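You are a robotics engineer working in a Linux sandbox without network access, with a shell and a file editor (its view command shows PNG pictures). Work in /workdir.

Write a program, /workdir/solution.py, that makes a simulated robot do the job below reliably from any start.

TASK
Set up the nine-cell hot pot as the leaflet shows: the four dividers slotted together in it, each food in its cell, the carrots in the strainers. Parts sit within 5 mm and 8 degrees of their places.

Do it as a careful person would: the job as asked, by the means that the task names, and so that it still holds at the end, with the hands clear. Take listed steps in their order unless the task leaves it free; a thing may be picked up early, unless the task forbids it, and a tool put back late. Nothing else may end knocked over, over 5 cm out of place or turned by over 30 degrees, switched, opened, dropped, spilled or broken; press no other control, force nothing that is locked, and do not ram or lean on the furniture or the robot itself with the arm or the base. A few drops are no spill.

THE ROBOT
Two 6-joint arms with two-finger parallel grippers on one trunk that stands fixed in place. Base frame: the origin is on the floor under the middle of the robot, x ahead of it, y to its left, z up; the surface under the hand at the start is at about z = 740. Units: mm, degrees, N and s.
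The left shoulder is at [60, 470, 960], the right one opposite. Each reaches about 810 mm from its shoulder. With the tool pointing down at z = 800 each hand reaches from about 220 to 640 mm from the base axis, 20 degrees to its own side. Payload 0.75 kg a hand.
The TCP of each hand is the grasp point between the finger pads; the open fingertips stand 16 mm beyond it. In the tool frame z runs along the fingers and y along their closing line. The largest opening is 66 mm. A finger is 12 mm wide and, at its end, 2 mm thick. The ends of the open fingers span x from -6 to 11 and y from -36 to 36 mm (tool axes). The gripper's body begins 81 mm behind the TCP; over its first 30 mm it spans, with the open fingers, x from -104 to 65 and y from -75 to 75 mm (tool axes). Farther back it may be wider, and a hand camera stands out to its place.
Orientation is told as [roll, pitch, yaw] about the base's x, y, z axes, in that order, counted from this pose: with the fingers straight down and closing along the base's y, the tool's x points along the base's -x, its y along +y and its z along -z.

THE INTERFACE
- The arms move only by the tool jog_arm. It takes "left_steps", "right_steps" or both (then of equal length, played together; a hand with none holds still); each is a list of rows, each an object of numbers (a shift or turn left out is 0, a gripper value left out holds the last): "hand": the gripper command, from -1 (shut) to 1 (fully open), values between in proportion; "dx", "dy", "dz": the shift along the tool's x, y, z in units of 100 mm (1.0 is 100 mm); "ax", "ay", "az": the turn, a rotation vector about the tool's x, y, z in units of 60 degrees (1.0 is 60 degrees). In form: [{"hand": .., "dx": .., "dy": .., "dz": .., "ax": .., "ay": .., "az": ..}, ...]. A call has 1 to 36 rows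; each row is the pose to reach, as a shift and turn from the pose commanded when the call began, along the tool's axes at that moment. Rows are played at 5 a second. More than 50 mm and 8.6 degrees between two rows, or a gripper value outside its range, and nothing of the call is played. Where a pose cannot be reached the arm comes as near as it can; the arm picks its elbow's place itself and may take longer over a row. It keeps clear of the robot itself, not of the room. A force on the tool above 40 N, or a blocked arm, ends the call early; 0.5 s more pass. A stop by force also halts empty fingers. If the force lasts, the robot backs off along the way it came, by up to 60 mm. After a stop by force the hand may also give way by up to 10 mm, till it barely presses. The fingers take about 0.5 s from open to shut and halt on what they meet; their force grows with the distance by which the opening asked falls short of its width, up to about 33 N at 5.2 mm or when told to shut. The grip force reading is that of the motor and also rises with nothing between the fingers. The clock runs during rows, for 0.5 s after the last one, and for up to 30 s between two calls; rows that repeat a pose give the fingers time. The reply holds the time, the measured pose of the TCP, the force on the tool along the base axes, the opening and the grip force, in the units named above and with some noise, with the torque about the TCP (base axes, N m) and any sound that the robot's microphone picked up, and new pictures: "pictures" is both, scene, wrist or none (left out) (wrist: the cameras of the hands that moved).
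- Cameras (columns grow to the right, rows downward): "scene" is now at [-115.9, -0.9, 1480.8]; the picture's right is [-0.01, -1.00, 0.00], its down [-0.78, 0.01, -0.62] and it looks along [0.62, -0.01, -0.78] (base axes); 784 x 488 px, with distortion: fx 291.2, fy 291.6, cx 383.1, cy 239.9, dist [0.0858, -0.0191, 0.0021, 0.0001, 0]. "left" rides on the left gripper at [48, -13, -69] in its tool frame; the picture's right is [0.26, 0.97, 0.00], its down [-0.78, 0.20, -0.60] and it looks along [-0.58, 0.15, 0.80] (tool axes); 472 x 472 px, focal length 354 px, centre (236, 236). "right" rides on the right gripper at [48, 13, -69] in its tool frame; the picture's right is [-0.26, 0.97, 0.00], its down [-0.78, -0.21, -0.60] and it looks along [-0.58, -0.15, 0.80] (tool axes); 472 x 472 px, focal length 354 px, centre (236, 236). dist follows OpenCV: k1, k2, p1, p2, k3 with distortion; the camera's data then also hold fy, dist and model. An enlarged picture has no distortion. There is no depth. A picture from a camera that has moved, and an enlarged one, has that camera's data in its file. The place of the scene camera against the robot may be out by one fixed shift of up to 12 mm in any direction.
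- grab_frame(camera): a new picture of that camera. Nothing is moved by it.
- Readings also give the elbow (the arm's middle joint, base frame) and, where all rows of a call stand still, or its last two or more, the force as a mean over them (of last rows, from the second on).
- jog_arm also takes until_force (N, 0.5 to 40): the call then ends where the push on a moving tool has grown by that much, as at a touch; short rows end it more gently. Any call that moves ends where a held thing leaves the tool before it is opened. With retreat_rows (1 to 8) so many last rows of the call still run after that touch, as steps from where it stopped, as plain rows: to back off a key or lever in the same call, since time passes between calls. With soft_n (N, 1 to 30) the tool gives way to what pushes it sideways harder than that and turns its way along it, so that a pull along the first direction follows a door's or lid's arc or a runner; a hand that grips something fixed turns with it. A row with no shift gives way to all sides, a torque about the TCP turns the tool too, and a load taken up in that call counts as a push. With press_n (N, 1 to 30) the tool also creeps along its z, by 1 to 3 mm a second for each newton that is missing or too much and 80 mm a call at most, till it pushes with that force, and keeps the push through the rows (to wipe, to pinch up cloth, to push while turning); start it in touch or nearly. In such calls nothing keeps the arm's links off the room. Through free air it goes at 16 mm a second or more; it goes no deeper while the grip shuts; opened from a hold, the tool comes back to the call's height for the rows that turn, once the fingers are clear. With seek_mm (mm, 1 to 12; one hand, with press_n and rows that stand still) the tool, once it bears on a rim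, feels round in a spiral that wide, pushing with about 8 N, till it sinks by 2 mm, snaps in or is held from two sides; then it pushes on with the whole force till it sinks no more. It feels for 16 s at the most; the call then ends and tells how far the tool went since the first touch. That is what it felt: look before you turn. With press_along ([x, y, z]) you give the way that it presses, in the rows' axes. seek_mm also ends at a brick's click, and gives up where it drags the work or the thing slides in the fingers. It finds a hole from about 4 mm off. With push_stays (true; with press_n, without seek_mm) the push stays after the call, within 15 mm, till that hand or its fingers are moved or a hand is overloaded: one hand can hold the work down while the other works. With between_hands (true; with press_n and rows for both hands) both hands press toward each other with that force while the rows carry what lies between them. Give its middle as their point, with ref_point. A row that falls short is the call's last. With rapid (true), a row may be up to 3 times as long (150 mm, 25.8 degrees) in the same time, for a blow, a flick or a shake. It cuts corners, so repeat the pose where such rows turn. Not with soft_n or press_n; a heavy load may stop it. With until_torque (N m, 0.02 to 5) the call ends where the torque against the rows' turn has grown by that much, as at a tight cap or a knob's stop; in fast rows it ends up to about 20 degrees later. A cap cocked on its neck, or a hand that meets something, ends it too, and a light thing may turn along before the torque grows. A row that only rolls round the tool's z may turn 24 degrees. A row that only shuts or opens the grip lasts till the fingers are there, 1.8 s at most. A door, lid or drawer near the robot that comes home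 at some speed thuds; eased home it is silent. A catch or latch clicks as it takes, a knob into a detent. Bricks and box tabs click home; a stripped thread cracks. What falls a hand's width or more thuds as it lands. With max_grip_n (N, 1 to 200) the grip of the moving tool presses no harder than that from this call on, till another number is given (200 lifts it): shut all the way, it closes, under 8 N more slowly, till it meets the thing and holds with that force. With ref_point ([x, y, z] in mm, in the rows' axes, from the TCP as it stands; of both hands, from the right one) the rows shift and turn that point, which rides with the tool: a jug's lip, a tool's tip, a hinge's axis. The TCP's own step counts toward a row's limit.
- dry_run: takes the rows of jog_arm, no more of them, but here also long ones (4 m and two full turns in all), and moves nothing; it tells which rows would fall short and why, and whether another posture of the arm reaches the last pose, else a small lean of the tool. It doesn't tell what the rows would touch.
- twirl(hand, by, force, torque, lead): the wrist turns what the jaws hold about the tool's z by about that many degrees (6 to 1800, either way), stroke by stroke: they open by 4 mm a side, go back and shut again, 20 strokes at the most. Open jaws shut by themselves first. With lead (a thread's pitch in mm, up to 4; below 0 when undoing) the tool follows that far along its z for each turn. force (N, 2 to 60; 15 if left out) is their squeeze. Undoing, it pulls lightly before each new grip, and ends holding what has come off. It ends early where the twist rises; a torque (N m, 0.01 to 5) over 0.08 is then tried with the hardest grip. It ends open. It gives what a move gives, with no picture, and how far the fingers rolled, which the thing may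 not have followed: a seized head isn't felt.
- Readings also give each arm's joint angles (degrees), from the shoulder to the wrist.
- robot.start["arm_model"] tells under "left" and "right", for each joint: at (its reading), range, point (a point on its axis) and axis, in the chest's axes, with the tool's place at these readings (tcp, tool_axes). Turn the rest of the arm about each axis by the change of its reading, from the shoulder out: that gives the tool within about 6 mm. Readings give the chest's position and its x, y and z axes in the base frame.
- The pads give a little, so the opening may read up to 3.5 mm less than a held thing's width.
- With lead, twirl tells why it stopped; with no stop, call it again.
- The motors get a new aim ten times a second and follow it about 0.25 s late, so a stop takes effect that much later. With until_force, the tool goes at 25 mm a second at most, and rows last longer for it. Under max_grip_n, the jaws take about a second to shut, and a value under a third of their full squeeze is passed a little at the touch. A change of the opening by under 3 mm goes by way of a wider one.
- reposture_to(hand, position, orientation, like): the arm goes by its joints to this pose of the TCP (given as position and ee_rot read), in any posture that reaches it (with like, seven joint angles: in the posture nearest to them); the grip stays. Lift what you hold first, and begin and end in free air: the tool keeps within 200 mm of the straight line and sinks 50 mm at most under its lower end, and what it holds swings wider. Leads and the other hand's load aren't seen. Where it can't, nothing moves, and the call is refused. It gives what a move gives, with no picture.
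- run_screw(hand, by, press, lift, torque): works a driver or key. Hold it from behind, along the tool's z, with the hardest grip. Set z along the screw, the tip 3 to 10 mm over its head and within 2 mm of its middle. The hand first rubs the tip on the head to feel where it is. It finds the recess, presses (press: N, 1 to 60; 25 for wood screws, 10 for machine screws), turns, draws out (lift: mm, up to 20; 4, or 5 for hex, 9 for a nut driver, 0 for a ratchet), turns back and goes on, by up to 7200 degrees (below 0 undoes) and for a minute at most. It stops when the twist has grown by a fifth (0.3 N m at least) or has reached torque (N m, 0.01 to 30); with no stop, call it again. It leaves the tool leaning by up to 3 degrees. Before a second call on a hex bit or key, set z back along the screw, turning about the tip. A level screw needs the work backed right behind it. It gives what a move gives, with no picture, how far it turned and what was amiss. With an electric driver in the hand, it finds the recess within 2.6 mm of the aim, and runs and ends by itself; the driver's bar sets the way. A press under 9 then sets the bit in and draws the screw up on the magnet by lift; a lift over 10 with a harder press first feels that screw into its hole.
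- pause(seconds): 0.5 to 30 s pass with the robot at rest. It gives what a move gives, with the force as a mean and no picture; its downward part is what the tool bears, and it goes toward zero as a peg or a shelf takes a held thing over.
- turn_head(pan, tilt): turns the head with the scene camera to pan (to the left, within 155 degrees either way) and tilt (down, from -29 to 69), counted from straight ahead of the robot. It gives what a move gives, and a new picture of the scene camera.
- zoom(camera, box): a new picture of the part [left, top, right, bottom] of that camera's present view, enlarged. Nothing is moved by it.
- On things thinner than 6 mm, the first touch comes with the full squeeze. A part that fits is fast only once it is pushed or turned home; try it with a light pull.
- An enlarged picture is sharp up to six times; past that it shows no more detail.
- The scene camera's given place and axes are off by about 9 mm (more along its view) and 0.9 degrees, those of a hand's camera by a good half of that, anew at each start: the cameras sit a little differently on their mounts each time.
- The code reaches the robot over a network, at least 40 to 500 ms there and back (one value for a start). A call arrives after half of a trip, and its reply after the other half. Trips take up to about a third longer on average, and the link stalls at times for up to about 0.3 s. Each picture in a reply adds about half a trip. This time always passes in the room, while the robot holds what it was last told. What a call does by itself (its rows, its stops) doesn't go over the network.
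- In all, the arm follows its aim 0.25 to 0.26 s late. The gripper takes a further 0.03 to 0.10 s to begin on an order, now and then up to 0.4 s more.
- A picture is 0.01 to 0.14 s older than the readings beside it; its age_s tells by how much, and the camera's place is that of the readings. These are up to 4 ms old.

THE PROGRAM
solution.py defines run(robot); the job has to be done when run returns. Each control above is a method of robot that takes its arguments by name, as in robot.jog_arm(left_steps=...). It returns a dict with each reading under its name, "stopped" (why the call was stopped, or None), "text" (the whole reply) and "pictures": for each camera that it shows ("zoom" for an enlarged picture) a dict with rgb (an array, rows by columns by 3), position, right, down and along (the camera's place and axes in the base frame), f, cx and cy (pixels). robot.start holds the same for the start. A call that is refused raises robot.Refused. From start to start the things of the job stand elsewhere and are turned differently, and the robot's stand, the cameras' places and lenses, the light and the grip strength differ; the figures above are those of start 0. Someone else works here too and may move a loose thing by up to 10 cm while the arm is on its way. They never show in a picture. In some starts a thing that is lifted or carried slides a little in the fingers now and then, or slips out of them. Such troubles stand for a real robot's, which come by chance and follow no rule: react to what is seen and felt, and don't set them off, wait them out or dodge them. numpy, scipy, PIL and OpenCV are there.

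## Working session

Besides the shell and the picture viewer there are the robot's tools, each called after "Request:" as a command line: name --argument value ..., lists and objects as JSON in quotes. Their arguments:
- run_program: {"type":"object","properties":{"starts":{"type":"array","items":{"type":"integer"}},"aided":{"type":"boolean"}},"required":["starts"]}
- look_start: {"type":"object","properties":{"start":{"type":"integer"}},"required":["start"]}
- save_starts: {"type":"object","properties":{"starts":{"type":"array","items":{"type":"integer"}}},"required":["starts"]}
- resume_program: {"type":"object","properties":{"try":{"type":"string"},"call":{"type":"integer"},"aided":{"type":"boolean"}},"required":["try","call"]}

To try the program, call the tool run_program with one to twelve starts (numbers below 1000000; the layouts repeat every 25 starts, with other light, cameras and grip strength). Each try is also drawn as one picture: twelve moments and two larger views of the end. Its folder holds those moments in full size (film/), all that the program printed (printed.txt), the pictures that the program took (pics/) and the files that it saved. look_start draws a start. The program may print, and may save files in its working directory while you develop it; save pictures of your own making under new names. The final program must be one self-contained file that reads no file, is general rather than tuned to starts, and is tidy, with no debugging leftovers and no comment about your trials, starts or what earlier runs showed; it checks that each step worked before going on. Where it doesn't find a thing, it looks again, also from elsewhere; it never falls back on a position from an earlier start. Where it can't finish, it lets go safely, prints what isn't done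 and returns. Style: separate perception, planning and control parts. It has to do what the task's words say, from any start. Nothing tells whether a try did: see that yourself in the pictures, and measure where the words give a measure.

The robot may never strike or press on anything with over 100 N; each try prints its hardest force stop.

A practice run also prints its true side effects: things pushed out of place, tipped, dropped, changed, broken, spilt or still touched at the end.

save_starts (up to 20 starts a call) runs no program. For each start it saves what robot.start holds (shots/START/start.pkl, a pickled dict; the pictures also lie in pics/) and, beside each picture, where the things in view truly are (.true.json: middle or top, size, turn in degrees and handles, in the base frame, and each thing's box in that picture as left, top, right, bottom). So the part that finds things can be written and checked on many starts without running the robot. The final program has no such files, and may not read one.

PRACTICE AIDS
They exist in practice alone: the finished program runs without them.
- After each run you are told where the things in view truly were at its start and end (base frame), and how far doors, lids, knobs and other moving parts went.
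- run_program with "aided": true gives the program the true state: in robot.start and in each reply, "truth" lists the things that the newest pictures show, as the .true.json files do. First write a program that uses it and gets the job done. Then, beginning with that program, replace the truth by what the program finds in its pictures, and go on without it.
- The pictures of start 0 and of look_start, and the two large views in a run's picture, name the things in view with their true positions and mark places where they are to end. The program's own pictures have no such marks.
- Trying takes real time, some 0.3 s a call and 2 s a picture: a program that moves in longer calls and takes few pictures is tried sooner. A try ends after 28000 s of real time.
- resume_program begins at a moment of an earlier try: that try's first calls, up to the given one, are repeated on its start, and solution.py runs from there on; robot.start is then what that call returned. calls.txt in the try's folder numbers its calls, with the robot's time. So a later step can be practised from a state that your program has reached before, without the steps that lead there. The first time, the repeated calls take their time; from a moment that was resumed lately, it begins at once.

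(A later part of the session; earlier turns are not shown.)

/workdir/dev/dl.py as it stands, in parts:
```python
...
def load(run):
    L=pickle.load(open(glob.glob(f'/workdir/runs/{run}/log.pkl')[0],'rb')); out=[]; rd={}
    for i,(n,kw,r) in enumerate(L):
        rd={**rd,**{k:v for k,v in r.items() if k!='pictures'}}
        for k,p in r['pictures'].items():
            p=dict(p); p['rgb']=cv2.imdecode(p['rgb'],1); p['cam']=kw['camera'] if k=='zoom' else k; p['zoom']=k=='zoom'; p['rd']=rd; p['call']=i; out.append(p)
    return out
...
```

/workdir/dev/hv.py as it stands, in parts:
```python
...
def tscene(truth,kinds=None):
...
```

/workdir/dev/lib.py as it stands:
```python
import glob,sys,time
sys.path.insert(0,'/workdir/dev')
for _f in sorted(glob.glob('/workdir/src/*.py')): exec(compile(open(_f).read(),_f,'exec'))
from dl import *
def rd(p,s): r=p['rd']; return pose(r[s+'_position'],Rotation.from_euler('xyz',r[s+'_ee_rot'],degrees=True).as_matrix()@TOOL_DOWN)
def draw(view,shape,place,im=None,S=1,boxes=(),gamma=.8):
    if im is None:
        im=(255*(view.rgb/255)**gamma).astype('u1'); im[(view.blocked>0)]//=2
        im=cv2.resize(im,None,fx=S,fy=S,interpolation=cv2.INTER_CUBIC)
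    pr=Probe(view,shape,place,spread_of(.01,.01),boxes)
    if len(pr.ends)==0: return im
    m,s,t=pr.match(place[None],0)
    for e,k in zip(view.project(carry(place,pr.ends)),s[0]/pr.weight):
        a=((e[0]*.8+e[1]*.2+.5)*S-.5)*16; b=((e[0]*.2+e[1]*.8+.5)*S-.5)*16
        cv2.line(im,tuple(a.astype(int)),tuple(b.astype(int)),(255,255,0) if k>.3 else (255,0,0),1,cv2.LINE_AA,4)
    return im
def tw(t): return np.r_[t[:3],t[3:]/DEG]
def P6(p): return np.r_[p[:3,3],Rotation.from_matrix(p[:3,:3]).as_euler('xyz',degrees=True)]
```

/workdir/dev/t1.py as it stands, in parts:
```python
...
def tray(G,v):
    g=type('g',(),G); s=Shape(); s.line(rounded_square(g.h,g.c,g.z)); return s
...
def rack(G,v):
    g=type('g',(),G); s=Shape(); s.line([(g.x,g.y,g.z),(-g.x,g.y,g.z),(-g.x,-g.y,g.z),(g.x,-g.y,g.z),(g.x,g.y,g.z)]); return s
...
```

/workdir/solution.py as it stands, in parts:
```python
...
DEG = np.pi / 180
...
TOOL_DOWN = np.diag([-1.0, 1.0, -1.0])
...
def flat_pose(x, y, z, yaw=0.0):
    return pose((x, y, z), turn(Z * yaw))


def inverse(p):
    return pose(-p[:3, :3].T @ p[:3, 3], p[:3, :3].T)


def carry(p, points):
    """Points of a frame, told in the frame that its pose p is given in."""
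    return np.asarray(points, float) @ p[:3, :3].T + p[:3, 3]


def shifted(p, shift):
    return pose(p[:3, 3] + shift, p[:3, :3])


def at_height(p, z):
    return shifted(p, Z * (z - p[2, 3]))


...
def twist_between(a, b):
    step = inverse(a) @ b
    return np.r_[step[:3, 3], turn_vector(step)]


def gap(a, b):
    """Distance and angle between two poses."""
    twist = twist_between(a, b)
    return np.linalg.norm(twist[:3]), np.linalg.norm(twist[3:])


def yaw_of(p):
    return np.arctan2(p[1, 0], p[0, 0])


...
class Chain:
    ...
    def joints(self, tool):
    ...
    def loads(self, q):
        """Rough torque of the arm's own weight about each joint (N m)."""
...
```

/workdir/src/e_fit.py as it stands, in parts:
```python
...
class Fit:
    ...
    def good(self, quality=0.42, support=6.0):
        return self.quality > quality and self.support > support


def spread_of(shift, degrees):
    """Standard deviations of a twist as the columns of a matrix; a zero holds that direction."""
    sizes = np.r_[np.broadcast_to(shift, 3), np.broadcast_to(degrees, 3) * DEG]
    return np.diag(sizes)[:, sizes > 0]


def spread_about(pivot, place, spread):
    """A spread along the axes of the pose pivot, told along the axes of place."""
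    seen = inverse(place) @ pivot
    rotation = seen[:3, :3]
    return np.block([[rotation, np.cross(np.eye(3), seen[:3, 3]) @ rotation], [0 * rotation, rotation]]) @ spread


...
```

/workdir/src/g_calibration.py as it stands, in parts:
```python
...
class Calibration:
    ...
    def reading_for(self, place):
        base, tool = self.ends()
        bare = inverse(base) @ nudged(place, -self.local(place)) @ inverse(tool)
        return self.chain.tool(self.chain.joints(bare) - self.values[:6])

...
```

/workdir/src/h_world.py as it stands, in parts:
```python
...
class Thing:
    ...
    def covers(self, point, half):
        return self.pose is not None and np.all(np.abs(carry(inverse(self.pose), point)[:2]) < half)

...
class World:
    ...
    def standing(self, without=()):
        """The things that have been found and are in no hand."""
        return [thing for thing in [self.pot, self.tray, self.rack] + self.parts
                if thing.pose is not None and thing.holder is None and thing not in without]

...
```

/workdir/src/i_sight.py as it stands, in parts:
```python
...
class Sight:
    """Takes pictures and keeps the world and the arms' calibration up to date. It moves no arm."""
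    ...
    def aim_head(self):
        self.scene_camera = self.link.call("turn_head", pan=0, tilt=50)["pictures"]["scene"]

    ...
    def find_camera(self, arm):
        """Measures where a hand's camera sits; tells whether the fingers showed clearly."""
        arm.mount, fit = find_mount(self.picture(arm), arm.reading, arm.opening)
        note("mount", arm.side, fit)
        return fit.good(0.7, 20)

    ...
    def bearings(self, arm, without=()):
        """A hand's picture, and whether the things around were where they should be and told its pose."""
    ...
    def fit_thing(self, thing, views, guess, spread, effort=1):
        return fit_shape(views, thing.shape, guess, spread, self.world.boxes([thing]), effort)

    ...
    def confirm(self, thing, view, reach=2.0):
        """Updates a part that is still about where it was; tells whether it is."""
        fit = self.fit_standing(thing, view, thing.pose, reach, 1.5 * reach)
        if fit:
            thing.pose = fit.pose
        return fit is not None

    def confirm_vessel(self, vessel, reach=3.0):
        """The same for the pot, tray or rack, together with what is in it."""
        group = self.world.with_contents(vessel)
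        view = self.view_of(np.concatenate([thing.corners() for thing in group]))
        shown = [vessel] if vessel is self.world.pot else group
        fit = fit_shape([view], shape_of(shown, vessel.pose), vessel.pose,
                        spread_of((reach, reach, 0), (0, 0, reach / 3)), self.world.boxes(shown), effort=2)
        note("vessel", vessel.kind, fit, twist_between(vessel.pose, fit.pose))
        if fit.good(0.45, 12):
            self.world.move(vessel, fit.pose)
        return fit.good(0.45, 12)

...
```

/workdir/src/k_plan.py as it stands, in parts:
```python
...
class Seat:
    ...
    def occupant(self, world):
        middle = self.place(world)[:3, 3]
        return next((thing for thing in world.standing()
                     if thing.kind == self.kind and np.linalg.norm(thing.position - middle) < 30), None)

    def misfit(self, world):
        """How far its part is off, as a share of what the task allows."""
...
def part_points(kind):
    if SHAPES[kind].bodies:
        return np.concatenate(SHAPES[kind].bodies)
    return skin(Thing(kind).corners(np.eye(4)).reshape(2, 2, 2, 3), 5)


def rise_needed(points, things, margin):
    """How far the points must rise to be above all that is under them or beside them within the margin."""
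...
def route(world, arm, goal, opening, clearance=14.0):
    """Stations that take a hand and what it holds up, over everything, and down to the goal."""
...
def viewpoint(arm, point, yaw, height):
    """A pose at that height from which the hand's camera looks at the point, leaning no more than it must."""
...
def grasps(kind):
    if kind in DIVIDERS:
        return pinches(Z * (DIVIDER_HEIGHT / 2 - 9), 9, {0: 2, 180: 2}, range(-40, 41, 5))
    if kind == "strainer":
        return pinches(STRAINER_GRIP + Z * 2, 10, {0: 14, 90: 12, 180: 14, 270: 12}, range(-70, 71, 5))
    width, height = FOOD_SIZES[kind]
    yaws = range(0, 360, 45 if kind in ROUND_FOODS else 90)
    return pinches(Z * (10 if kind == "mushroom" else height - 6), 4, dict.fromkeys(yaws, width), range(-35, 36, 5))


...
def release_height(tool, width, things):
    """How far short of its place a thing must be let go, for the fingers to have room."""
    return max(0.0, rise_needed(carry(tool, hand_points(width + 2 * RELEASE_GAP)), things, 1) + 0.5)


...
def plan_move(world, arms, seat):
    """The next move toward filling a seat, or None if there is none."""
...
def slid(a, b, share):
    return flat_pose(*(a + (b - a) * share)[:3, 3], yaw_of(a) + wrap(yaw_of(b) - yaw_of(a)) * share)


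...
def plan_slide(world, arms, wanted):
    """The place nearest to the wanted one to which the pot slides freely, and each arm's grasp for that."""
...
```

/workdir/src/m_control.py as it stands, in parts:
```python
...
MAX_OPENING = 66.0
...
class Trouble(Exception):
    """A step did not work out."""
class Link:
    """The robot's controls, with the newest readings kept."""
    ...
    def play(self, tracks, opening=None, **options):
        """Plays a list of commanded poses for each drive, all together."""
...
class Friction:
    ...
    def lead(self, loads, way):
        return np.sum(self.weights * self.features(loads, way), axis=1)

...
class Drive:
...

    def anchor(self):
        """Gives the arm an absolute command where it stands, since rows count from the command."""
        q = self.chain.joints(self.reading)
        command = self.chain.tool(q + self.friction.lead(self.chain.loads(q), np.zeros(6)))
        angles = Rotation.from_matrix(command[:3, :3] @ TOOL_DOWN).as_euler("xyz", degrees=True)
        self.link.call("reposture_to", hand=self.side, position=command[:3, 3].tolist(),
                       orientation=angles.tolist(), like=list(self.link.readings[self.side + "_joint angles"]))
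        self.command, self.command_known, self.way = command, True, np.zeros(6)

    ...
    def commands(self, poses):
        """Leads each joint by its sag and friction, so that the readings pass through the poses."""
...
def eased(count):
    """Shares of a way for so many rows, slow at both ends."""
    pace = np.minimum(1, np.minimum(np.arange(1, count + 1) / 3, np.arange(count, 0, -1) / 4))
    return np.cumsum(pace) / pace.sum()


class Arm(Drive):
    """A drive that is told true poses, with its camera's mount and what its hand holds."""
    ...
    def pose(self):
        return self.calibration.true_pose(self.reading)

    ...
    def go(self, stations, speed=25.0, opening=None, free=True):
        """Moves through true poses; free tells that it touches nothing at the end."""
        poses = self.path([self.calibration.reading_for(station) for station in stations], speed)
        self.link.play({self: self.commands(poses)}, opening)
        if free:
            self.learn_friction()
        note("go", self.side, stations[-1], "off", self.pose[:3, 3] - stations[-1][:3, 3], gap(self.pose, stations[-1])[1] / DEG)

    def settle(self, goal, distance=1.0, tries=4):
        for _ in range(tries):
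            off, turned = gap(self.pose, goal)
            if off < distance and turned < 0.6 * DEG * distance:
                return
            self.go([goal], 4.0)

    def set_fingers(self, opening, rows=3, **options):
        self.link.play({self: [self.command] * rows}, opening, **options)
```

```bash
cd /workdir && python - <<'E'
p='/workdir/src/i_sight.py'; s=open(p).read()
s=s.replace('''    def confirm_vessel(self''','''    def confirm_held(self, arm, views):
        """Updates how a part sits in the fingers; tells whether it is there."""
        thing, guess = arm.held, arm.held_pose
        spread = spread_about(arm.pose, guess, spread_of((3, 0.5, 3), (0.7, 3, 0.7)))
        fit = self.fit_thing(thing, views, guess, spread, 2)
        note("held", thing.kind, fit, twist_between(np.eye(4), inverse(arm.pose) @ fit.pose @ inverse(arm.grip)))
        if fit.good(0.4, 4):
            arm.grip = inverse(arm.pose) @ fit.pose
        return fit.good(0.4, 4)

    def confirm_vessel(self''')
open(p,'w').write(s)
E
cat > src/n_handling.py <<'E'


# ======================================================================================
# Control: picking up, setting down and sliding, each checked as it goes
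# ======================================================================================

FOOD_GRIP, FULL_GRIP = 8, 200
STAND_OFF = 45.0


class Hands:
    def __init__(self, link, arms, world, sight):
        self.link, self.arms, self.world, self.sight = link, arms, world, sight

    def travel(self, arm, goal, opening=None):
        arm.go(route(self.world, arm, goal, opening or 0), 20 if arm.held else 28, opening)

    def park(self, arm):
        if gap(arm.pose, arm.rest)[0] > 40:
            self.travel(arm, arm.rest)
        if not arm.command_known:
            arm.anchor()

    def make_way_for(self, arm):
        for other in self.arms:
            if other is not arm:
                self.park(other)

    def take_bearings(self, arm, thing, yaws, height):
        """Calibrates an arm by looking at a thing from several sides; tells whether any look served."""
        self.make_way_for(arm)
        served = False
        for yaw in yaws:
            goal = viewpoint(arm, at_height(thing.pose, TABLE + 30)[:3, 3], yaw * DEG, height)
            if goal is not None:
                self.travel(arm, goal, MAX_OPENING)
                served |= self.sight.bearings(arm)[1]
        return served

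    def look_at(self, arm, thing):
        is_pot = thing is self.world.pot
        view, trusted = self.sight.bearings(arm, [] if is_pot else [thing])
        if not (trusted if is_pot else self.sight.confirm(thing, view, 2 if trusted else 5)):
            raise Trouble(f"the {thing.kind} is not where it was")

    def reach_around(self, arm, thing, grasp):
        """Brings the open fingers around a thing, looking on the way."""
        def goal(back):
            return thing.pose @ grasp.tool @ pose(-Z * back)

        self.travel(arm, goal(STAND_OFF), grasp.opening)
        for _ in range(3):
            self.look_at(arm, thing)
            if gap(arm.pose, goal(STAND_OFF))[0] < 6:
                break
            arm.go([goal(STAND_OFF)], 8)
        arm.go([goal(27)], 6)
        arm.settle(goal(27), 2)
        arm.go([goal(0)], 6, free=False)
        arm.settle(goal(0), 1.2, 3)
        if gap(arm.pose, goal(0))[0] > 4:
            raise Trouble(f"the fingers do not get around the {thing.kind}")

    def check_grip(self, arm, kind, width):
        note("grip", kind, arm.opening, self.link.readings[arm.side + "_grasp_force"])
        if not max(width - 5, 0.6) < arm.opening < width + 3:
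            raise Trouble(f"the {kind} is not in the fingers")

    def pick(self, move):
        arm, thing, grasp = move.arm, move.thing, move.grasp
        self.make_way_for(arm)
        self.reach_around(arm, thing, grasp)
        arm.set_fingers(0, 6, max_grip_n=FOOD_GRIP if thing.kind in FOOD_SIZES else FULL_GRIP)
        self.check_grip(arm, thing.kind, grasp.width)
        arm.held, arm.grip, thing.holder = thing, inverse(grasp.tool), arm
        arm.go([shifted(arm.pose, Z * 40)], 7, free=False)
        self.check_grip(arm, thing.kind, grasp.width)

    def hover(self, arm, goal, height):
        """Holds the part over its goal, and measures it and the goal from there."""
        def above():
            return shifted(goal @ inverse(arm.grip), Z * height)

        self.travel(arm, above())
        for _ in range(3):
            arm.settle(above(), 2)
            view, trusted = self.sight.bearings(arm)
            if not trusted and self.world.pot.covers(goal[:3, 3], POT_WALL):
                raise Trouble("the pot is not where it was")
            views = [view]
            if not self.sight.confirm_held(arm, views):
                raise Trouble(f"the {arm.held.kind} does not show in the fingers")
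            distance, angle = gap(arm.pose, above())
            if distance < 4 and angle < 3 * DEG:
                return

    def let_go(self, arm, width):
        thing = arm.held
        arm.set_fingers(width + 2 * RELEASE_GAP + 8 * (thing.kind not in FOOD_SIZES), 4)
        thing.pose, thing.holder, arm.held = arm.held_pose, None, None

    def put(self, move):
        arm, thing, goal, width = move.arm, move.thing, move.goal, move.grasp.width
        things = self.world.standing()
        height = max(rise_needed(carry(goal, part_points(thing.kind)), things, 25), 10) + 12
        self.hover(arm, goal, height)
        self.check_grip(arm, thing.kind, width)
        tool = goal @ inverse(arm.grip)
        lowest = shifted(tool, Z * release_height(tool, width, things))
        note("put", thing.kind, "drop", lowest[2, 3] - tool[2, 3])
        entry = shifted(tool, Z * (height - 9))
        arm.go([entry], 4)
        arm.settle(entry)
        arm.go([shifted(lowest, Z * 3)], 5, free=False)
        arm.settle(shifted(lowest, Z * 3), 1.2, 2)
        arm.go([lowest], 3, free=False)
        self.let_go(arm, width)
        arm.go([shifted(arm.pose, Z * 50)], 8, free=False)
        thing.pose = goal
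        arm.set_fingers(MAX_OPENING, 2)
        view, _ = self.sight.bearings(arm, [thing])
        if not self.sight.confirm(thing, view, 3):
            raise Trouble(f"the {thing.kind} does not stand where it was set down")

    def slide_pot(self, goal, holds):
        pot = self.world.pot
        for arm in self.arms:
            self.park(arm)
        for arm, grasp in zip(self.arms, holds):
            self.reach_around(arm, pot, grasp)
        self.link.play({arm: [arm.command] * 4 for arm in self.arms}, 0, max_grip_n=FULL_GRIP)
        for arm, grasp in zip(self.arms, holds):
            self.check_grip(arm, "pot", grasp.width)
        places = [slid(pot.pose, goal, share) for share in eased(int(gap(pot.pose, goal)[0] / 8) + 5)]
        grips = {arm: inverse(pot.pose) @ arm.pose for arm in self.arms}
        self.link.play({arm: arm.commands([arm.calibration.reading_for(place @ grip) for place in places])
                        for arm, grip in grips.items()})
        for arm in self.arms:
            note("slid", arm.side, arm.opening, arm.pose @ inverse(grips[arm]), goal)
        self.link.play({arm: [arm.relaxed()] * 2 for arm in self.arms})
        self.world.move(pot, at_height(slid(*(arm.pose @ inverse(grip) for arm, grip in grips.items()), 0.5), TABLE))
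        self.link.play({arm: [arm.command] * 3 for arm in self.arms}, holds[0].opening)
        for arm in self.arms:
            arm.go([shifted(arm.pose, Z * 50)], 8, free=False)
            self.park(arm)
E
python - <<'E'
p='/workdir/src/m_control.py'; s=open(p).read()
s=s.replace('''    def anchor(self):
        """Gives the arm an absolute command where it stands, since rows count from the command."""
        q = self.chain.joints(self.reading)
        command = self.chain.tool(q + self.friction.lead(self.chain.loads(q), np.zeros(6)))
''','''    def relaxed(self):
        """The command that holds the arm where it stands without pressing on anything."""
        q = self.chain.joints(self.reading)
        self.way = np.zeros(6)
        return self.chain.tool(q + self.friction.lead(self.chain.loads(q), self.way))

    def anchor(self):
        """Gives the arm an absolute command where it stands, since rows count from the command."""
        command = self.relaxed()
''').replace("self.command, self.command_known, self.way = command, True, np.zeros(6)","self.command, self.command_known = command, True")
open(p,'w').write(s)
E
cat > src/p_job.py <<'E'


# ======================================================================================
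# The job
# ======================================================================================


class Job:
    def __init__(self, robot):
        self.link = Link(robot)
        self.arms = [Arm(self.link, "left"), Arm(self.link, "right")]
        self.world = World([seat.kind for seat in SEATS])
        self.sight = Sight(self.link, self.arms, self.world)
        self.hands = Hands(self.link, self.arms, self.world, self.sight)

    def survey(self):
        for arm in self.arms:
            self.hands.park(arm)
        missing = self.sight.survey([seat.in_pot for seat in SEATS if seat.kind in DIVIDERS])
        note("missing", [thing.kind for thing in missing])
        note("world", self.world)

    def prepare(self):
        for arm in self.arms:
            arm.anchor()
            self.hands.park(arm)
            self.sight.find_camera(arm)
        self.sight.aim_head()
        self.survey()
        for arm, thing in zip(self.arms, (self.world.rack, self.world.tray)):
            self.hands.take_bearings(arm, thing, (-30, 40), 910)
            self.hands.take_bearings(arm, self.world.pot, (0,), 900)

    def slide(self, wanted):
        goal, holds = plan_slide(self.world, self.arms, wanted)
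        self.hands.slide_pot(goal, holds)
        self.survey()

    def fill(self, seat):
        for _ in range(3):
            if seat.occupant(self.world):
                note("misfit", seat.name, seat.misfit(self.world))
                return
            move = plan_move(self.world, self.arms, seat)
            note("move", seat.name, move.arm.side, move.cost, move.thing.pose, move.grasp.tool, move.goal)
            self.hands.pick(move)
            self.hands.put(move)

    def work(self):
        self.prepare()
        home = self.world.pot.pose
        self.slide(WORKPLACE)
        for arm in self.arms[::-1]:
            self.hands.take_bearings(arm, self.world.pot, (-45, 0, 45), 880)
        for seat in SEATS:
            self.fill(seat)
        self.survey()
        self.slide(home)


def run(robot):
    Job(robot).work()
E
cat > dev/log.py <<'E'


import pickle, time, traceback
np.set_printoptions(precision=2, suppress=True, linewidth=170)
class Log:
    def __init__(s,robot):
        s._r=robot; s.start=robot.start; s.Refused=robot.Refused; s.log=[('start',{},s.strip(robot.start))]
    def strip(s,r):
        r=dict(r); r['pictures']={k:{a:(b if a!='rgb' else cv2.imencode('.png',b)[1]) for a,b in v.items()} for k,v in r.get('pictures',{}).items()}; return r
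    def __getattr__(s,n):
        def f(**kw):
            r=getattr(s._r,n)(**kw); s.log.append((n,kw,s.strip(r))); DEV['n']=len(s.log)-1
            if r.get('truth'): DEV['truth']=r['truth']
            return r
        return f
    def save(s): pickle.dump(s.log,open('log.pkl','wb'))
_run=run
def run(robot):
    robot=Log(robot)
    try: _run(robot)
    except Exception: print(traceback.format_exc())
    finally: robot.save(); open('notes.txt','w').write('\n'.join(DEV['notes']))
E
cat > dev/note.py <<'E'


import time
DEV=dict(n=0,notes=[],echo=False)
def _fmt(a):
    f=lambda v:'['+' '.join('%.1f'%x for x in v)+']'
    if isinstance(a,Fit): return 'Fit(q%.2f s%.0f n%.1f)'%(a.quality,a.support,np.linalg.norm(a.state))
    if isinstance(a,World): return ''.join('\n      %s %s'%(t.kind,_fmt(t.pose))+(' inpot '+_fmt(inverse(a.pot.pose)@t.pose) if a.pot.covers(t.position,120) else '') for t in a.standing())
    if isinstance(a,np.ndarray):
        if a.shape==(4,4): return f(np.r_[a[:3,3],Rotation.from_matrix(a[:3,:3]@(TOOL_DOWN if a[2,2]<0 else np.eye(3))).as_euler('xyz',degrees=True)])
        if a.shape==(6,): return f(np.r_[a[:3],a[3:]/DEG])
        return f(a.ravel())
    if isinstance(a,(float,np.floating)): return '%.2f'%a
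    return str(a)
def note(*a):
    s='%d %.0f '%(DEV['n'],time.process_time())+' '.join(map(_fmt,a)); DEV['notes'].append(s)
    if DEV['echo']: print(s)
E
cat > build.py <<'E'
import glob,sys,re
src=''.join(open(f).read() for f in sorted(glob.glob('/workdir/src/*.py')))
if 'final' in sys.argv:
    src=re.sub(r'(?m)^ *for [^\n]*:\n( *)note\([^\n]*\n(?!\1)','',src)
    src=re.sub(r'(?m)^ *note\(.*\n','',src)
else:
    src+=open('/workdir/dev/note.py').read()+''.join(open(f).read() for f in sys.argv[1:])+open('/workdir/dev/log.py').read()
compile(src,'solution.py','exec'); open('/workdir/solution.py','w').write(src); print(len(src.splitlines()),'lines')
E
sed -i "s#^from dl import \*#exec(open('/workdir/dev/note.py').read()); DEV['echo']=True\nfrom dl import *#" dev/lib.py
cat > dev/tplan.py <<'E'
from hv import *
LAY=pickle.load(open('lay.pkl','rb'))
class R: start=pickle.load(open('../shots/0/start.pkl','rb'))
def mkworld(s):
    J=Job(R); W=J.world; sc=tscene(LAY[s]); 
    for k,p in sc:
        if k=='pot': W.pot.pose=p
        else: next(t for t in W.parts if t.kind==k and t.pose is None).pose=p@flat_pose(0,0,0,np.pi/2*(k in FOOD_SIZES))
    d=[p for k,p in sc if k in DIVIDERS]; W.rack.pose=flat_pose(*np.mean(d,0)[:2,3],740,yaw_of(d[0]))
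    f=np.array([p[:3,3] for k,p in sc if k in FOOD_SIZES]); c=f.mean(0); z=(f-c)@[1,1j,0]; W.tray.pose=flat_pose(*c[:2],740,np.angle(-np.sum(z**4))/4)
    return J
if __name__=='__main__':
  for s in map(int,sys.argv[1:]):
    J=mkworld(s); W=J.world; home=W.pot.pose
    g,h=plan_slide(W,J.arms,WORKPLACE); note('START',s,'slide',home,g,*[x.tool for x in h]); W.move(W.pot,g)
    for seat in SEATS:
        for _ in range(3):
            if seat.occupant(W): break
            m=plan_move(W,J.arms,seat)
            if m is None: note('NONE',seat.name); break
            note(seat.name,m.arm.side,m.cost,'from',m.thing.pose@m.grasp.tool,'to',m.goal@m.grasp.tool,'drop',release_height(m.goal@m.grasp.tool,m.grasp.width,W.standing([m.thing]))); m.thing.pose=m.goal
    g,h=plan_slide(W,J.arms,home); note('back',g)
E
cd dev && python tplan.py 0 5
```

```text
0 1 START 0 slide [532.0 32.0 740.0 0.0 0.0 -1.0] [328.0 -5.0 740.0 0.0 0.0 0.0] [-71.2 115.5 60.0 0.0 0.0 0.0] [-71.2 -115.5 60.0 0.0 0.0 0.0]
0 1 the lower divider at cell (+0.5, +0) left 0.12 from [579.7 345.4 802.0 0.0 0.0 -13.0] to [366.0 -7.8 796.0 0.0 0.0 -90.0] drop 0.00
0 1 the lower divider at cell (-0.5, +0) left 0.07 from [562.7 277.4 802.0 0.0 0.0 -13.0] to [290.0 -7.8 796.0 0.0 0.0 -90.0] drop 0.00
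0 2 the upper divider at cell (+0, -0.5) left 0.68 from [571.1 311.5 802.2 0.0 -5.0 -13.0] to [330.2 -43.0 796.2 0.0 -5.0 -0.0] drop 0.00
0 2 the upper divider at cell (+0, +0.5) left 0.35 from [554.7 243.4 802.0 0.0 0.0 -13.0] to [330.8 33.0 796.0 0.0 0.0 0.0] drop 0.00
0 3 the strainer at cell (+0, +1) right 11.81 from [697.6 -333.8 833.6 0.0 -25.0 24.0] to [543.3 -83.0 833.6 0.0 -25.0 84.0] drop 0.00
0 4 the strainer at cell (+0, +1) right 3.43 from [543.9 -83.0 833.6 -0.0 -20.0 -6.0] to [328.0 100.1 837.6 0.0 -20.0 90.0] drop 0.00
0 4 the strainer at cell (+0, -1) right 7.64 from [693.1 -231.9 833.6 0.0 -30.0 6.0] to [327.4 -109.5 837.6 0.0 -30.0 -0.0] drop 0.00
0 5 the tofu at cell (+1, +0) right 0.56 from [568.7 -253.9 783.7 0.0 -5.0 3.0] to [405.7 -5.0 784.2 -0.0 -5.0 0.0] drop 0.00
0 5 the tofu at cell (-1, +0) right 0.31 from [499.2 -177.2 783.5 0.0 0.0 85.0] to [252.0 -2.2 784.0 0.0 0.0 90.0] drop 0.00
0 6 the corn at cell (+1, +1) right 22.00 from [427.7 -176.2 774.8 -0.0 -15.0 34.0] to [403.7 70.7 775.3 0.0 -15.0 45.0] drop 19.44
0 7 the corn at cell (-1, -1) right 13.01 from [494.0 -320.1 774.5 0.0 0.0 44.0] to [254.0 -79.0 775.0 0.0 0.0 45.0] drop 12.91
0 8 the soup at cell (+0, +0) right 8.53 from [498.8 -251.1 775.5 0.0 0.0 -3.0] to [330.8 -5.0 776.0 0.0 0.0 0.0] drop 8.09
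0 9 the carrot at cell (+0, +1) right 18.04 from [570.5 -182.5 773.8 0.0 -10.0 46.0] to [328.5 71.5 776.3 0.0 -10.0 45.0] drop 17.20
0 9 the carrot at cell (+0, -1) right 16.29 from [421.3 -315.2 773.5 0.0 0.0 83.0] to [328.0 -78.2 776.0 0.0 0.0 90.0] drop 15.81
0 11 the mushroom at cell (-1, +1) right 24.34 from [427.3 -245.4 765.5 0.0 0.0 36.0] to [254.0 73.0 766.0 0.0 0.0 45.0] drop 24.09
0 15 NONE the mushroom at cell (+1, -1)
0 15 back [532.0 32.0 740.0 0.0 0.0 -1.0]
0 15 START 5 slide [514.0 22.0 740.0 0.0 0.0 -3.0] [328.0 -5.0 740.0 0.0 0.0 0.0] [-71.2 115.5 60.0 0.0 0.0 0.0] [-71.2 -115.5 60.0 0.0 0.0 0.0]
0 15 the lower divider at cell (+0.5, +0) left 0.12 from [552.7 345.4 802.0 0.0 0.0 -13.0] to [366.0 -7.8 796.0 0.0 0.0 -90.0] drop 0.00
0 15 the lower divider at cell (-0.5, +0) left 0.07 from [536.7 276.4 802.0 0.0 0.0 -13.0] to [290.0 -7.8 796.0 0.0 0.0 -90.0] drop 0.00
0 16 the upper divider at cell (+0, -0.5) left 0.68 from [544.1 311.5 802.2 0.0 -5.0 -13.0] to [330.2 -43.0 796.2 0.0 -5.0 -0.0] drop 0.00
0 16 the upper divider at cell (+0, +0.5) left 0.36 from [529.7 242.4 802.0 0.0 0.0 -13.0] to [330.8 33.0 796.0 0.0 0.0 0.0] drop 0.00
0 17 the strainer at cell (+0, +1) right 14.59 from [738.6 -335.3 833.5 -0.0 -35.0 29.0] to [298.8 184.3 833.5 0.0 -35.0 59.0] drop 0.00
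0 18 the strainer at cell (+0, +1) left 0.79 from [298.0 182.9 833.0 0.0 0.0 -121.0] to [330.8 99.5 837.0 0.0 0.0 -0.0] drop 0.00
0 18 the strainer at cell (+0, -1) right 12.14 from [710.0 -223.5 830.3 -0.0 35.0 -174.0] to [322.3 -109.5 834.3 0.0 35.0 180.0] drop 0.00
0 19 the tofu at cell (+1, +0) right 0.54 from [575.7 -252.8 783.7 0.0 -5.0 7.0] to [405.7 -5.0 784.2 -0.0 -5.0 0.0] drop 0.00
0 19 the tofu at cell (-1, +0) right 0.36 from [502.0 -181.2 783.5 0.0 0.0 89.0] to [252.0 -2.2 784.0 0.0 0.0 90.0] drop 0.00
0 20 the corn at cell (+1, +1) right 22.00 from [430.7 -185.2 774.8 0.0 -15.0 38.0] to [403.7 70.7 775.3 0.0 -15.0 45.0] drop 19.44
0 21 the corn at cell (-1, -1) right 13.04 from [506.9 -323.9 774.5 0.0 0.0 48.0] to [254.0 -79.0 775.0 0.0 0.0 45.0] drop 12.91
0 21 the soup at cell (+0, +0) right 8.50 from [505.8 -255.0 775.5 0.0 0.0 1.0] to [330.8 -5.0 776.0 0.0 0.0 0.0] drop 8.09
0 22 the carrot at cell (+0, +1) right 18.06 from [573.4 -181.5 773.8 0.0 -10.0 50.0] to [328.5 71.5 776.3 0.0 -10.0 45.0] drop 17.20
0 23 the carrot at cell (+0, -1) right 16.36 from [434.1 -324.2 773.5 0.0 0.0 87.0] to [328.0 -78.2 776.0 0.0 0.0 90.0] drop 15.81
0 25 the mushroom at cell (-1, +1) right 24.35 from [434.1 -254.2 765.5 0.0 0.0 40.0] to [254.0 73.0 766.0 0.0 0.0 45.0] drop 24.09
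0 28 NONE the mushroom at cell (+1, -1)
0 28 back [514.0 22.0 740.0 0.0 0.0 -3.0]
```

```bash
cd /workdir && sed -i 's/Z \* (10 if kind == "mushroom"/Z * (12 if kind == "mushroom"/' src/k_plan.py && cat > dev/tsurvey.py <<'E'
from hv import *
# survey on stored pictures: serves the stored zoom that covers most of the asked box
class R:
    def __init__(s,run):
        s.P=load(run); s.start=dict(s.P[3]['rd']); s.start['pictures']={'scene':s.P[3]}; s.Refused=KeyError
        s.L=pickle.load(open(f'../runs/{run}/log.pkl','rb'))
    def zoom(s,camera,box):
        i=min((4,5,6,7),key=lambda i:np.abs(np.array(s.L[s.P[i]['call']][1]['box'])-box).sum()); print('zoom',box,i); return {'pictures':{'zoom':s.P[i]}}
for run in sys.argv[1:]:
    r=R(run); J=Job(r); m=J.sight.survey(); note([t.kind for t in m],J.world)
    sc=tscene(r.start['truth']); T=sc[0][1]@inverse(J.world.pot.pose)
    for t in J.world.standing()[3:]:
        p=T@t.pose; q=min((q for k,q in sc if k==t.kind),key=lambda q:gap(p,q)[0]); note(t.kind,inverse(q)@p)
E
cd dev && python tsurvey.py 011_start0 | grep -v standing
```

```text
zoom [168, 121, 565, 368] 4
0 4 search Fit(q0.65 s107 n1.0) Fit(q0.34 s57 n3.3) Fit(q0.23 s37 n2.5) Fit(q0.31 s49 n1.6) Fit(q0.24 s38 n3.7)
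zoom [296, 182, 441, 273] 5
zoom [297, 184, 443, 275] 5
0 4 vessel pot Fit(q0.70 s135 n0.0) [0.0 0.0 0.0 0.0 0.0 -0.0]
0 6 search Fit(q0.78 s41 n0.2) Fit(q0.54 s13 n1.3) Fit(q0.39 s21 n0.3) Fit(q0.41 s22 n0.5) Fit(q0.54 s19 n1.4)
zoom [397, 203, 527, 284] 7
0 6 vessel tray Fit(q0.78 s46 n0.0) [-0.0 0.0 0.0 0.0 0.0 0.0]
0 10 search Fit(q0.57 s136 n0.7) Fit(q0.43 s109 n0.9) Fit(q0.34 s82 n1.2) Fit(q0.18 s47 n0.7) Fit(q0.36 s84 n5.1)
zoom [240, 182, 374, 266] 6
zoom [411, 150, 542, 232] 7
zoom [383, 151, 513, 232] 7
0 23 [] 
      pot [533.6 36.5 740.0 0.0 0.0 -1.0] inpot [0.0 0.0 0.0 0.0 0.0 0.0]
      tray [496.9 -246.7 740.0 0.0 0.0 -3.1]
      rack [566.7 299.1 740.0 0.0 0.0 -13.7]
      lower divider [561.8 281.4 776.8 -1.6 0.1 -13.6]
      lower divider [579.4 350.5 777.0 1.1 -0.1 -13.7]
      upper divider [554.2 247.9 776.9 0.0 0.0 -13.7]
      upper divider [571.2 316.3 777.0 0.9 -0.0 -13.7]
      strainer [686.5 -304.4 740.0 0.0 0.0 -66.6]
      strainer [691.4 -199.4 740.0 0.0 0.0 -84.6]
      tofu [567.5 -250.5 743.5 0.0 0.0 2.8]
      tofu [500.6 -175.6 743.5 0.0 0.0 -5.1]
      corn [492.8 -317.7 743.5 0.0 0.0 -3.1]
      corn [429.7 -171.8 743.5 0.0 0.0 -3.1]
      soup [496.7 -246.6 743.5 0.0 0.0 -3.4]
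      carrot [571.2 -179.5 743.5 0.0 0.0 -3.1]
      carrot [421.7 -313.6 743.5 0.0 0.0 -3.1]
      mushroom [563.8 -321.6 743.5 0.0 0.0 4.9]
      mushroom [425.8 -242.7 743.5 0.0 0.0 -8.8]
0 23 lower divider [0.5 -1.0 -0.2 -1.6 0.1 -0.7]
0 23 lower divider [0.9 0.2 0.0 1.1 -0.1 -0.7]
0 23 upper divider [0.8 -0.4 -0.1 0.0 0.0 -0.7]
0 23 upper divider [0.7 -0.1 0.0 0.9 -0.0 -0.7]
0 23 strainer [0.6 -1.6 -0.0 -0.0 0.0 -0.6]
0 23 strainer [0.4 -1.1 -0.0 -0.0 0.0 -0.7]
0 23 tofu [0.9 -1.3 -0.0 -0.0 0.0 89.8]
0 23 tofu [0.1 -0.1 -0.0 -0.0 0.0 89.8]
0 23 corn [0.2 -1.0 -0.0 -0.0 0.0 87.9]
0 23 corn [0.2 0.0 -0.0 0.0 0.0 97.9]
0 23 soup [0.1 -1.0 -0.0 -0.0 0.0 89.6]
0 23 carrot [1.0 -0.5 -0.0 -0.0 0.0 85.9]
0 23 carrot [0.2 -1.1 -0.0 0.0 0.0 93.9]
0 23 mushroom [1.0 -1.1 -0.0 -0.0 0.0 89.9]
0 23 mushroom [0.3 -0.9 -0.0 0.0 0.0 90.1]
```

```bash
cd /workdir && python build.py
```

```text
1879 lines
```

Request:
run_program --starts '[0,5]' --aided true

```text
start 0: the program ran to its end; ended at 75 s after 30 calls; force stops 0; side effects: none; picture: runs/012_start0/film.png
truly, at the start (base frame, mm): square pot middle [532.0, 32.0, 772.0], turned -91.0 degrees; slotted divider middle [577.0, 346.0, 777.0], turned -13.0 degrees; slotted divider middle [560.0, 278.0, 777.0], turned -13.0 degrees; slotted divider middle [569.0, 312.0, 777.0], turned -13.0 degrees; slotted divider middle [552.0, 244.0, 777.0], turned -13.0 degrees; strainer middle [691.0, -206.0, 790.0], turned -84.0 degrees; strainer middle [687.0, -310.0, 790.0], turned -66.0 degrees; corn round middle [428.0, -176.0, 756.0], turned -101.0 degrees; corn round middle [492.0, -322.0, 756.0], turned -91.0 degrees; tofu cube middle [499.0, -180.0, 761.0], turned -95.0 degrees; tofu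 cube middle [567.0, -254.0, 761.0], turned -87.0 degrees; shiitake mushroom middle [425.0, -247.0, 756.0], turned -99.0 degrees; shiitake mushroom middle [563.0, -325.0, 756.0], turned -85.0 degrees; carrot round middle [421.0, -318.0, 756.0], turned -97.0 degrees; carrot round middle [570.0, -183.0, 756.0], turned -89.0 degrees; soup base block middle [496.0, -251.0, 757.0], turned -93.0 degrees
truly, at the end (base frame, mm): square pot middle [447.0, 53.0, 772.0], turned -93.0 degrees; slotted divider middle [577.0, 346.0, 777.0], turned -13.0 degrees; slotted divider middle [560.0, 278.0, 777.0], turned -13.0 degrees; slotted divider middle [569.0, 312.0, 777.0], turned -13.0 degrees; slotted divider middle [552.0, 244.0, 777.0], turned -13.0 degrees; strainer middle [691.0, -206.0, 790.0], turned -84.0 degrees; strainer middle [687.0, -310.0, 790.0], turned -66.0 degrees; corn round middle [428.0, -176.0, 756.0], turned -101.0 degrees; corn round middle [492.0, -322.0, 756.0], turned -91.0 degrees; tofu cube middle [499.0, -180.0, 761.0], turned -95.0 degrees; tofu cube middle [567.0, -254.0, 761.0], turned -87.0 degrees; shiitake mushroom middle [425.0, -247.0, 756.0], turned -99.0 degrees; shiitake mushroom middle [563.0, -325.0, 756.0], turned -85.0 degrees; carrot round middle [421.0, -318.0, 756.0], turned -97.0 degrees; carrot round middle [570.0, -183.0, 756.0], turned -89.0 degrees; soup base block middle [496.0, -251.0, 757.0], turned -93.0 degrees
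Traceback (most recent call last):
  File "solution.py", line 1877, in run
    try: _run(robot)
         ~~~~^^^^^^^
  File "solution.py", line 1840, in run
    Job(robot).work()
    ~~~~~~~~~~~~~~~^^
  File "solution.py", line 1830, in work
    self.slide(WORKPLACE)
    ~~~~~~~~~~^^^^^^^^^^^
  File "solution.py", line 1814, in slide
    self.hands.slide_pot(goal, holds)
    ~~~~~~~~~~~~~~~~~~~~^^^^^^^^^^^^^
  File "solution.py", line 1763, in slide_pot
    self.reach_around(arm, pot, grasp)
    ~~~~~~~~~~~~~~~~~^^^^^^^^^^^^^^^^^
  File "solution.py", line 1686, in reach_around
    self.look_at(arm, thing)
    ~~~~~~~~~~~~^^^^^^^^^^^^
  File "solution.py", line 1677, in look_at
    raise Trouble(f"the {thing.kind} is not where it was")
<run_path>.Trouble: the pot is not where it was

start 5: the program ran to its end; ended at 175 s after 77 calls; force stops 0; side effects: gp divider0 is still touched; picture: runs/012_start5/film.png
truly, at the start (base frame, mm): square pot middle [514.0, 22.0, 772.0], turned -93.0 degrees; slotted divider middle [550.0, 346.0, 777.0], turned -13.0 degrees; slotted divider middle [534.0, 277.0, 777.0], turned -13.0 degrees; slotted divider middle [542.0, 312.0, 777.0], turned -13.0 degrees; slotted divider middle [527.0, 243.0, 777.0], turned -13.0 degrees; strainer middle [713.0, -197.0, 790.0], turned -84.0 degrees; strainer middle [727.0, -312.0, 790.0], turned -61.0 degrees; corn round middle [431.0, -185.0, 756.0], turned -97.0 degrees; corn round middle [505.0, -326.0, 756.0], turned -87.0 degrees; tofu cube middle [502.0, -184.0, 761.0], turned -91.0 degrees; tofu cube middle [574.0, -253.0, 761.0], turned -83.0 degrees; shiitake mushroom middle [432.0, -256.0, 756.0], turned -95.0 degrees; shiitake mushroom middle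 [576.0, -324.0, 756.0], turned -81.0 degrees; carrot round middle [434.0, -327.0, 756.0], turned -93.0 degrees; carrot round middle [573.0, -182.0, 756.0], turned -85.0 degrees; soup base block middle [503.0, -255.0, 757.0], turned -89.0 degrees
truly, at the end (base frame, mm): square pot middle [317.0, -11.0, 772.0], turned -90.0 degrees; slotted divider middle [356.0, -12.0, 847.0], turned -90.0 degrees; slotted divider middle [534.0, 278.0, 777.0], turned -13.0 degrees; slotted divider middle [542.0, 312.0, 777.0], turned -13.0 degrees; slotted divider middle [527.0, 243.0, 777.0], turned -13.0 degrees; strainer middle [713.0, -197.0, 790.0], turned -84.0 degrees; strainer middle [727.0, -312.0, 790.0], turned -61.0 degrees; corn round middle [431.0, -185.0, 756.0], turned -97.0 degrees; corn round middle [505.0, -326.0, 756.0], turned -87.0 degrees; tofu cube middle [502.0, -184.0, 761.0], turned -91.0 degrees; tofu cube middle [574.0, -253.0, 761.0], turned -83.0 degrees; shiitake mushroom middle [432.0, -256.0, 756.0], turned -95.0 degrees; shiitake mushroom middle [576.0, -324.0, 756.0], turned -81.0 degrees; carrot round middle [434.0, -327.0, 756.0], turned -93.0 degrees; carrot round middle [573.0, -182.0, 756.0], turned -85.0 degrees; soup base block middle [503.0, -255.0, 757.0], turned -89.0 degrees
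Traceback (most recent call last):
  File "solution.py", line 1877, in run
    try: _run(robot)
         ~~~~^^^^^^^
  File "solution.py", line 1840, in run
    Job(robot).work()
    ~~~~~~~~~~~~~~~^^
  File "solution.py", line 1834, in work
    self.fill(seat)
    ~~~~~~~~~^^^^^^
  File "solution.py", line 1825, in fill
    self.hands.put(move)
    ~~~~~~~~~~~~~~^^^^^^
  File "solution.py", line 1739, in put
    self.hover(arm, goal, height)
    ~~~~~~~~~~^^^^^^^^^^^^^^^^^^^
  File "solution.py", line 1722, in hover
    raise Trouble("the pot is not where it was")
<run_path>.Trouble: the pot is not where it was
```

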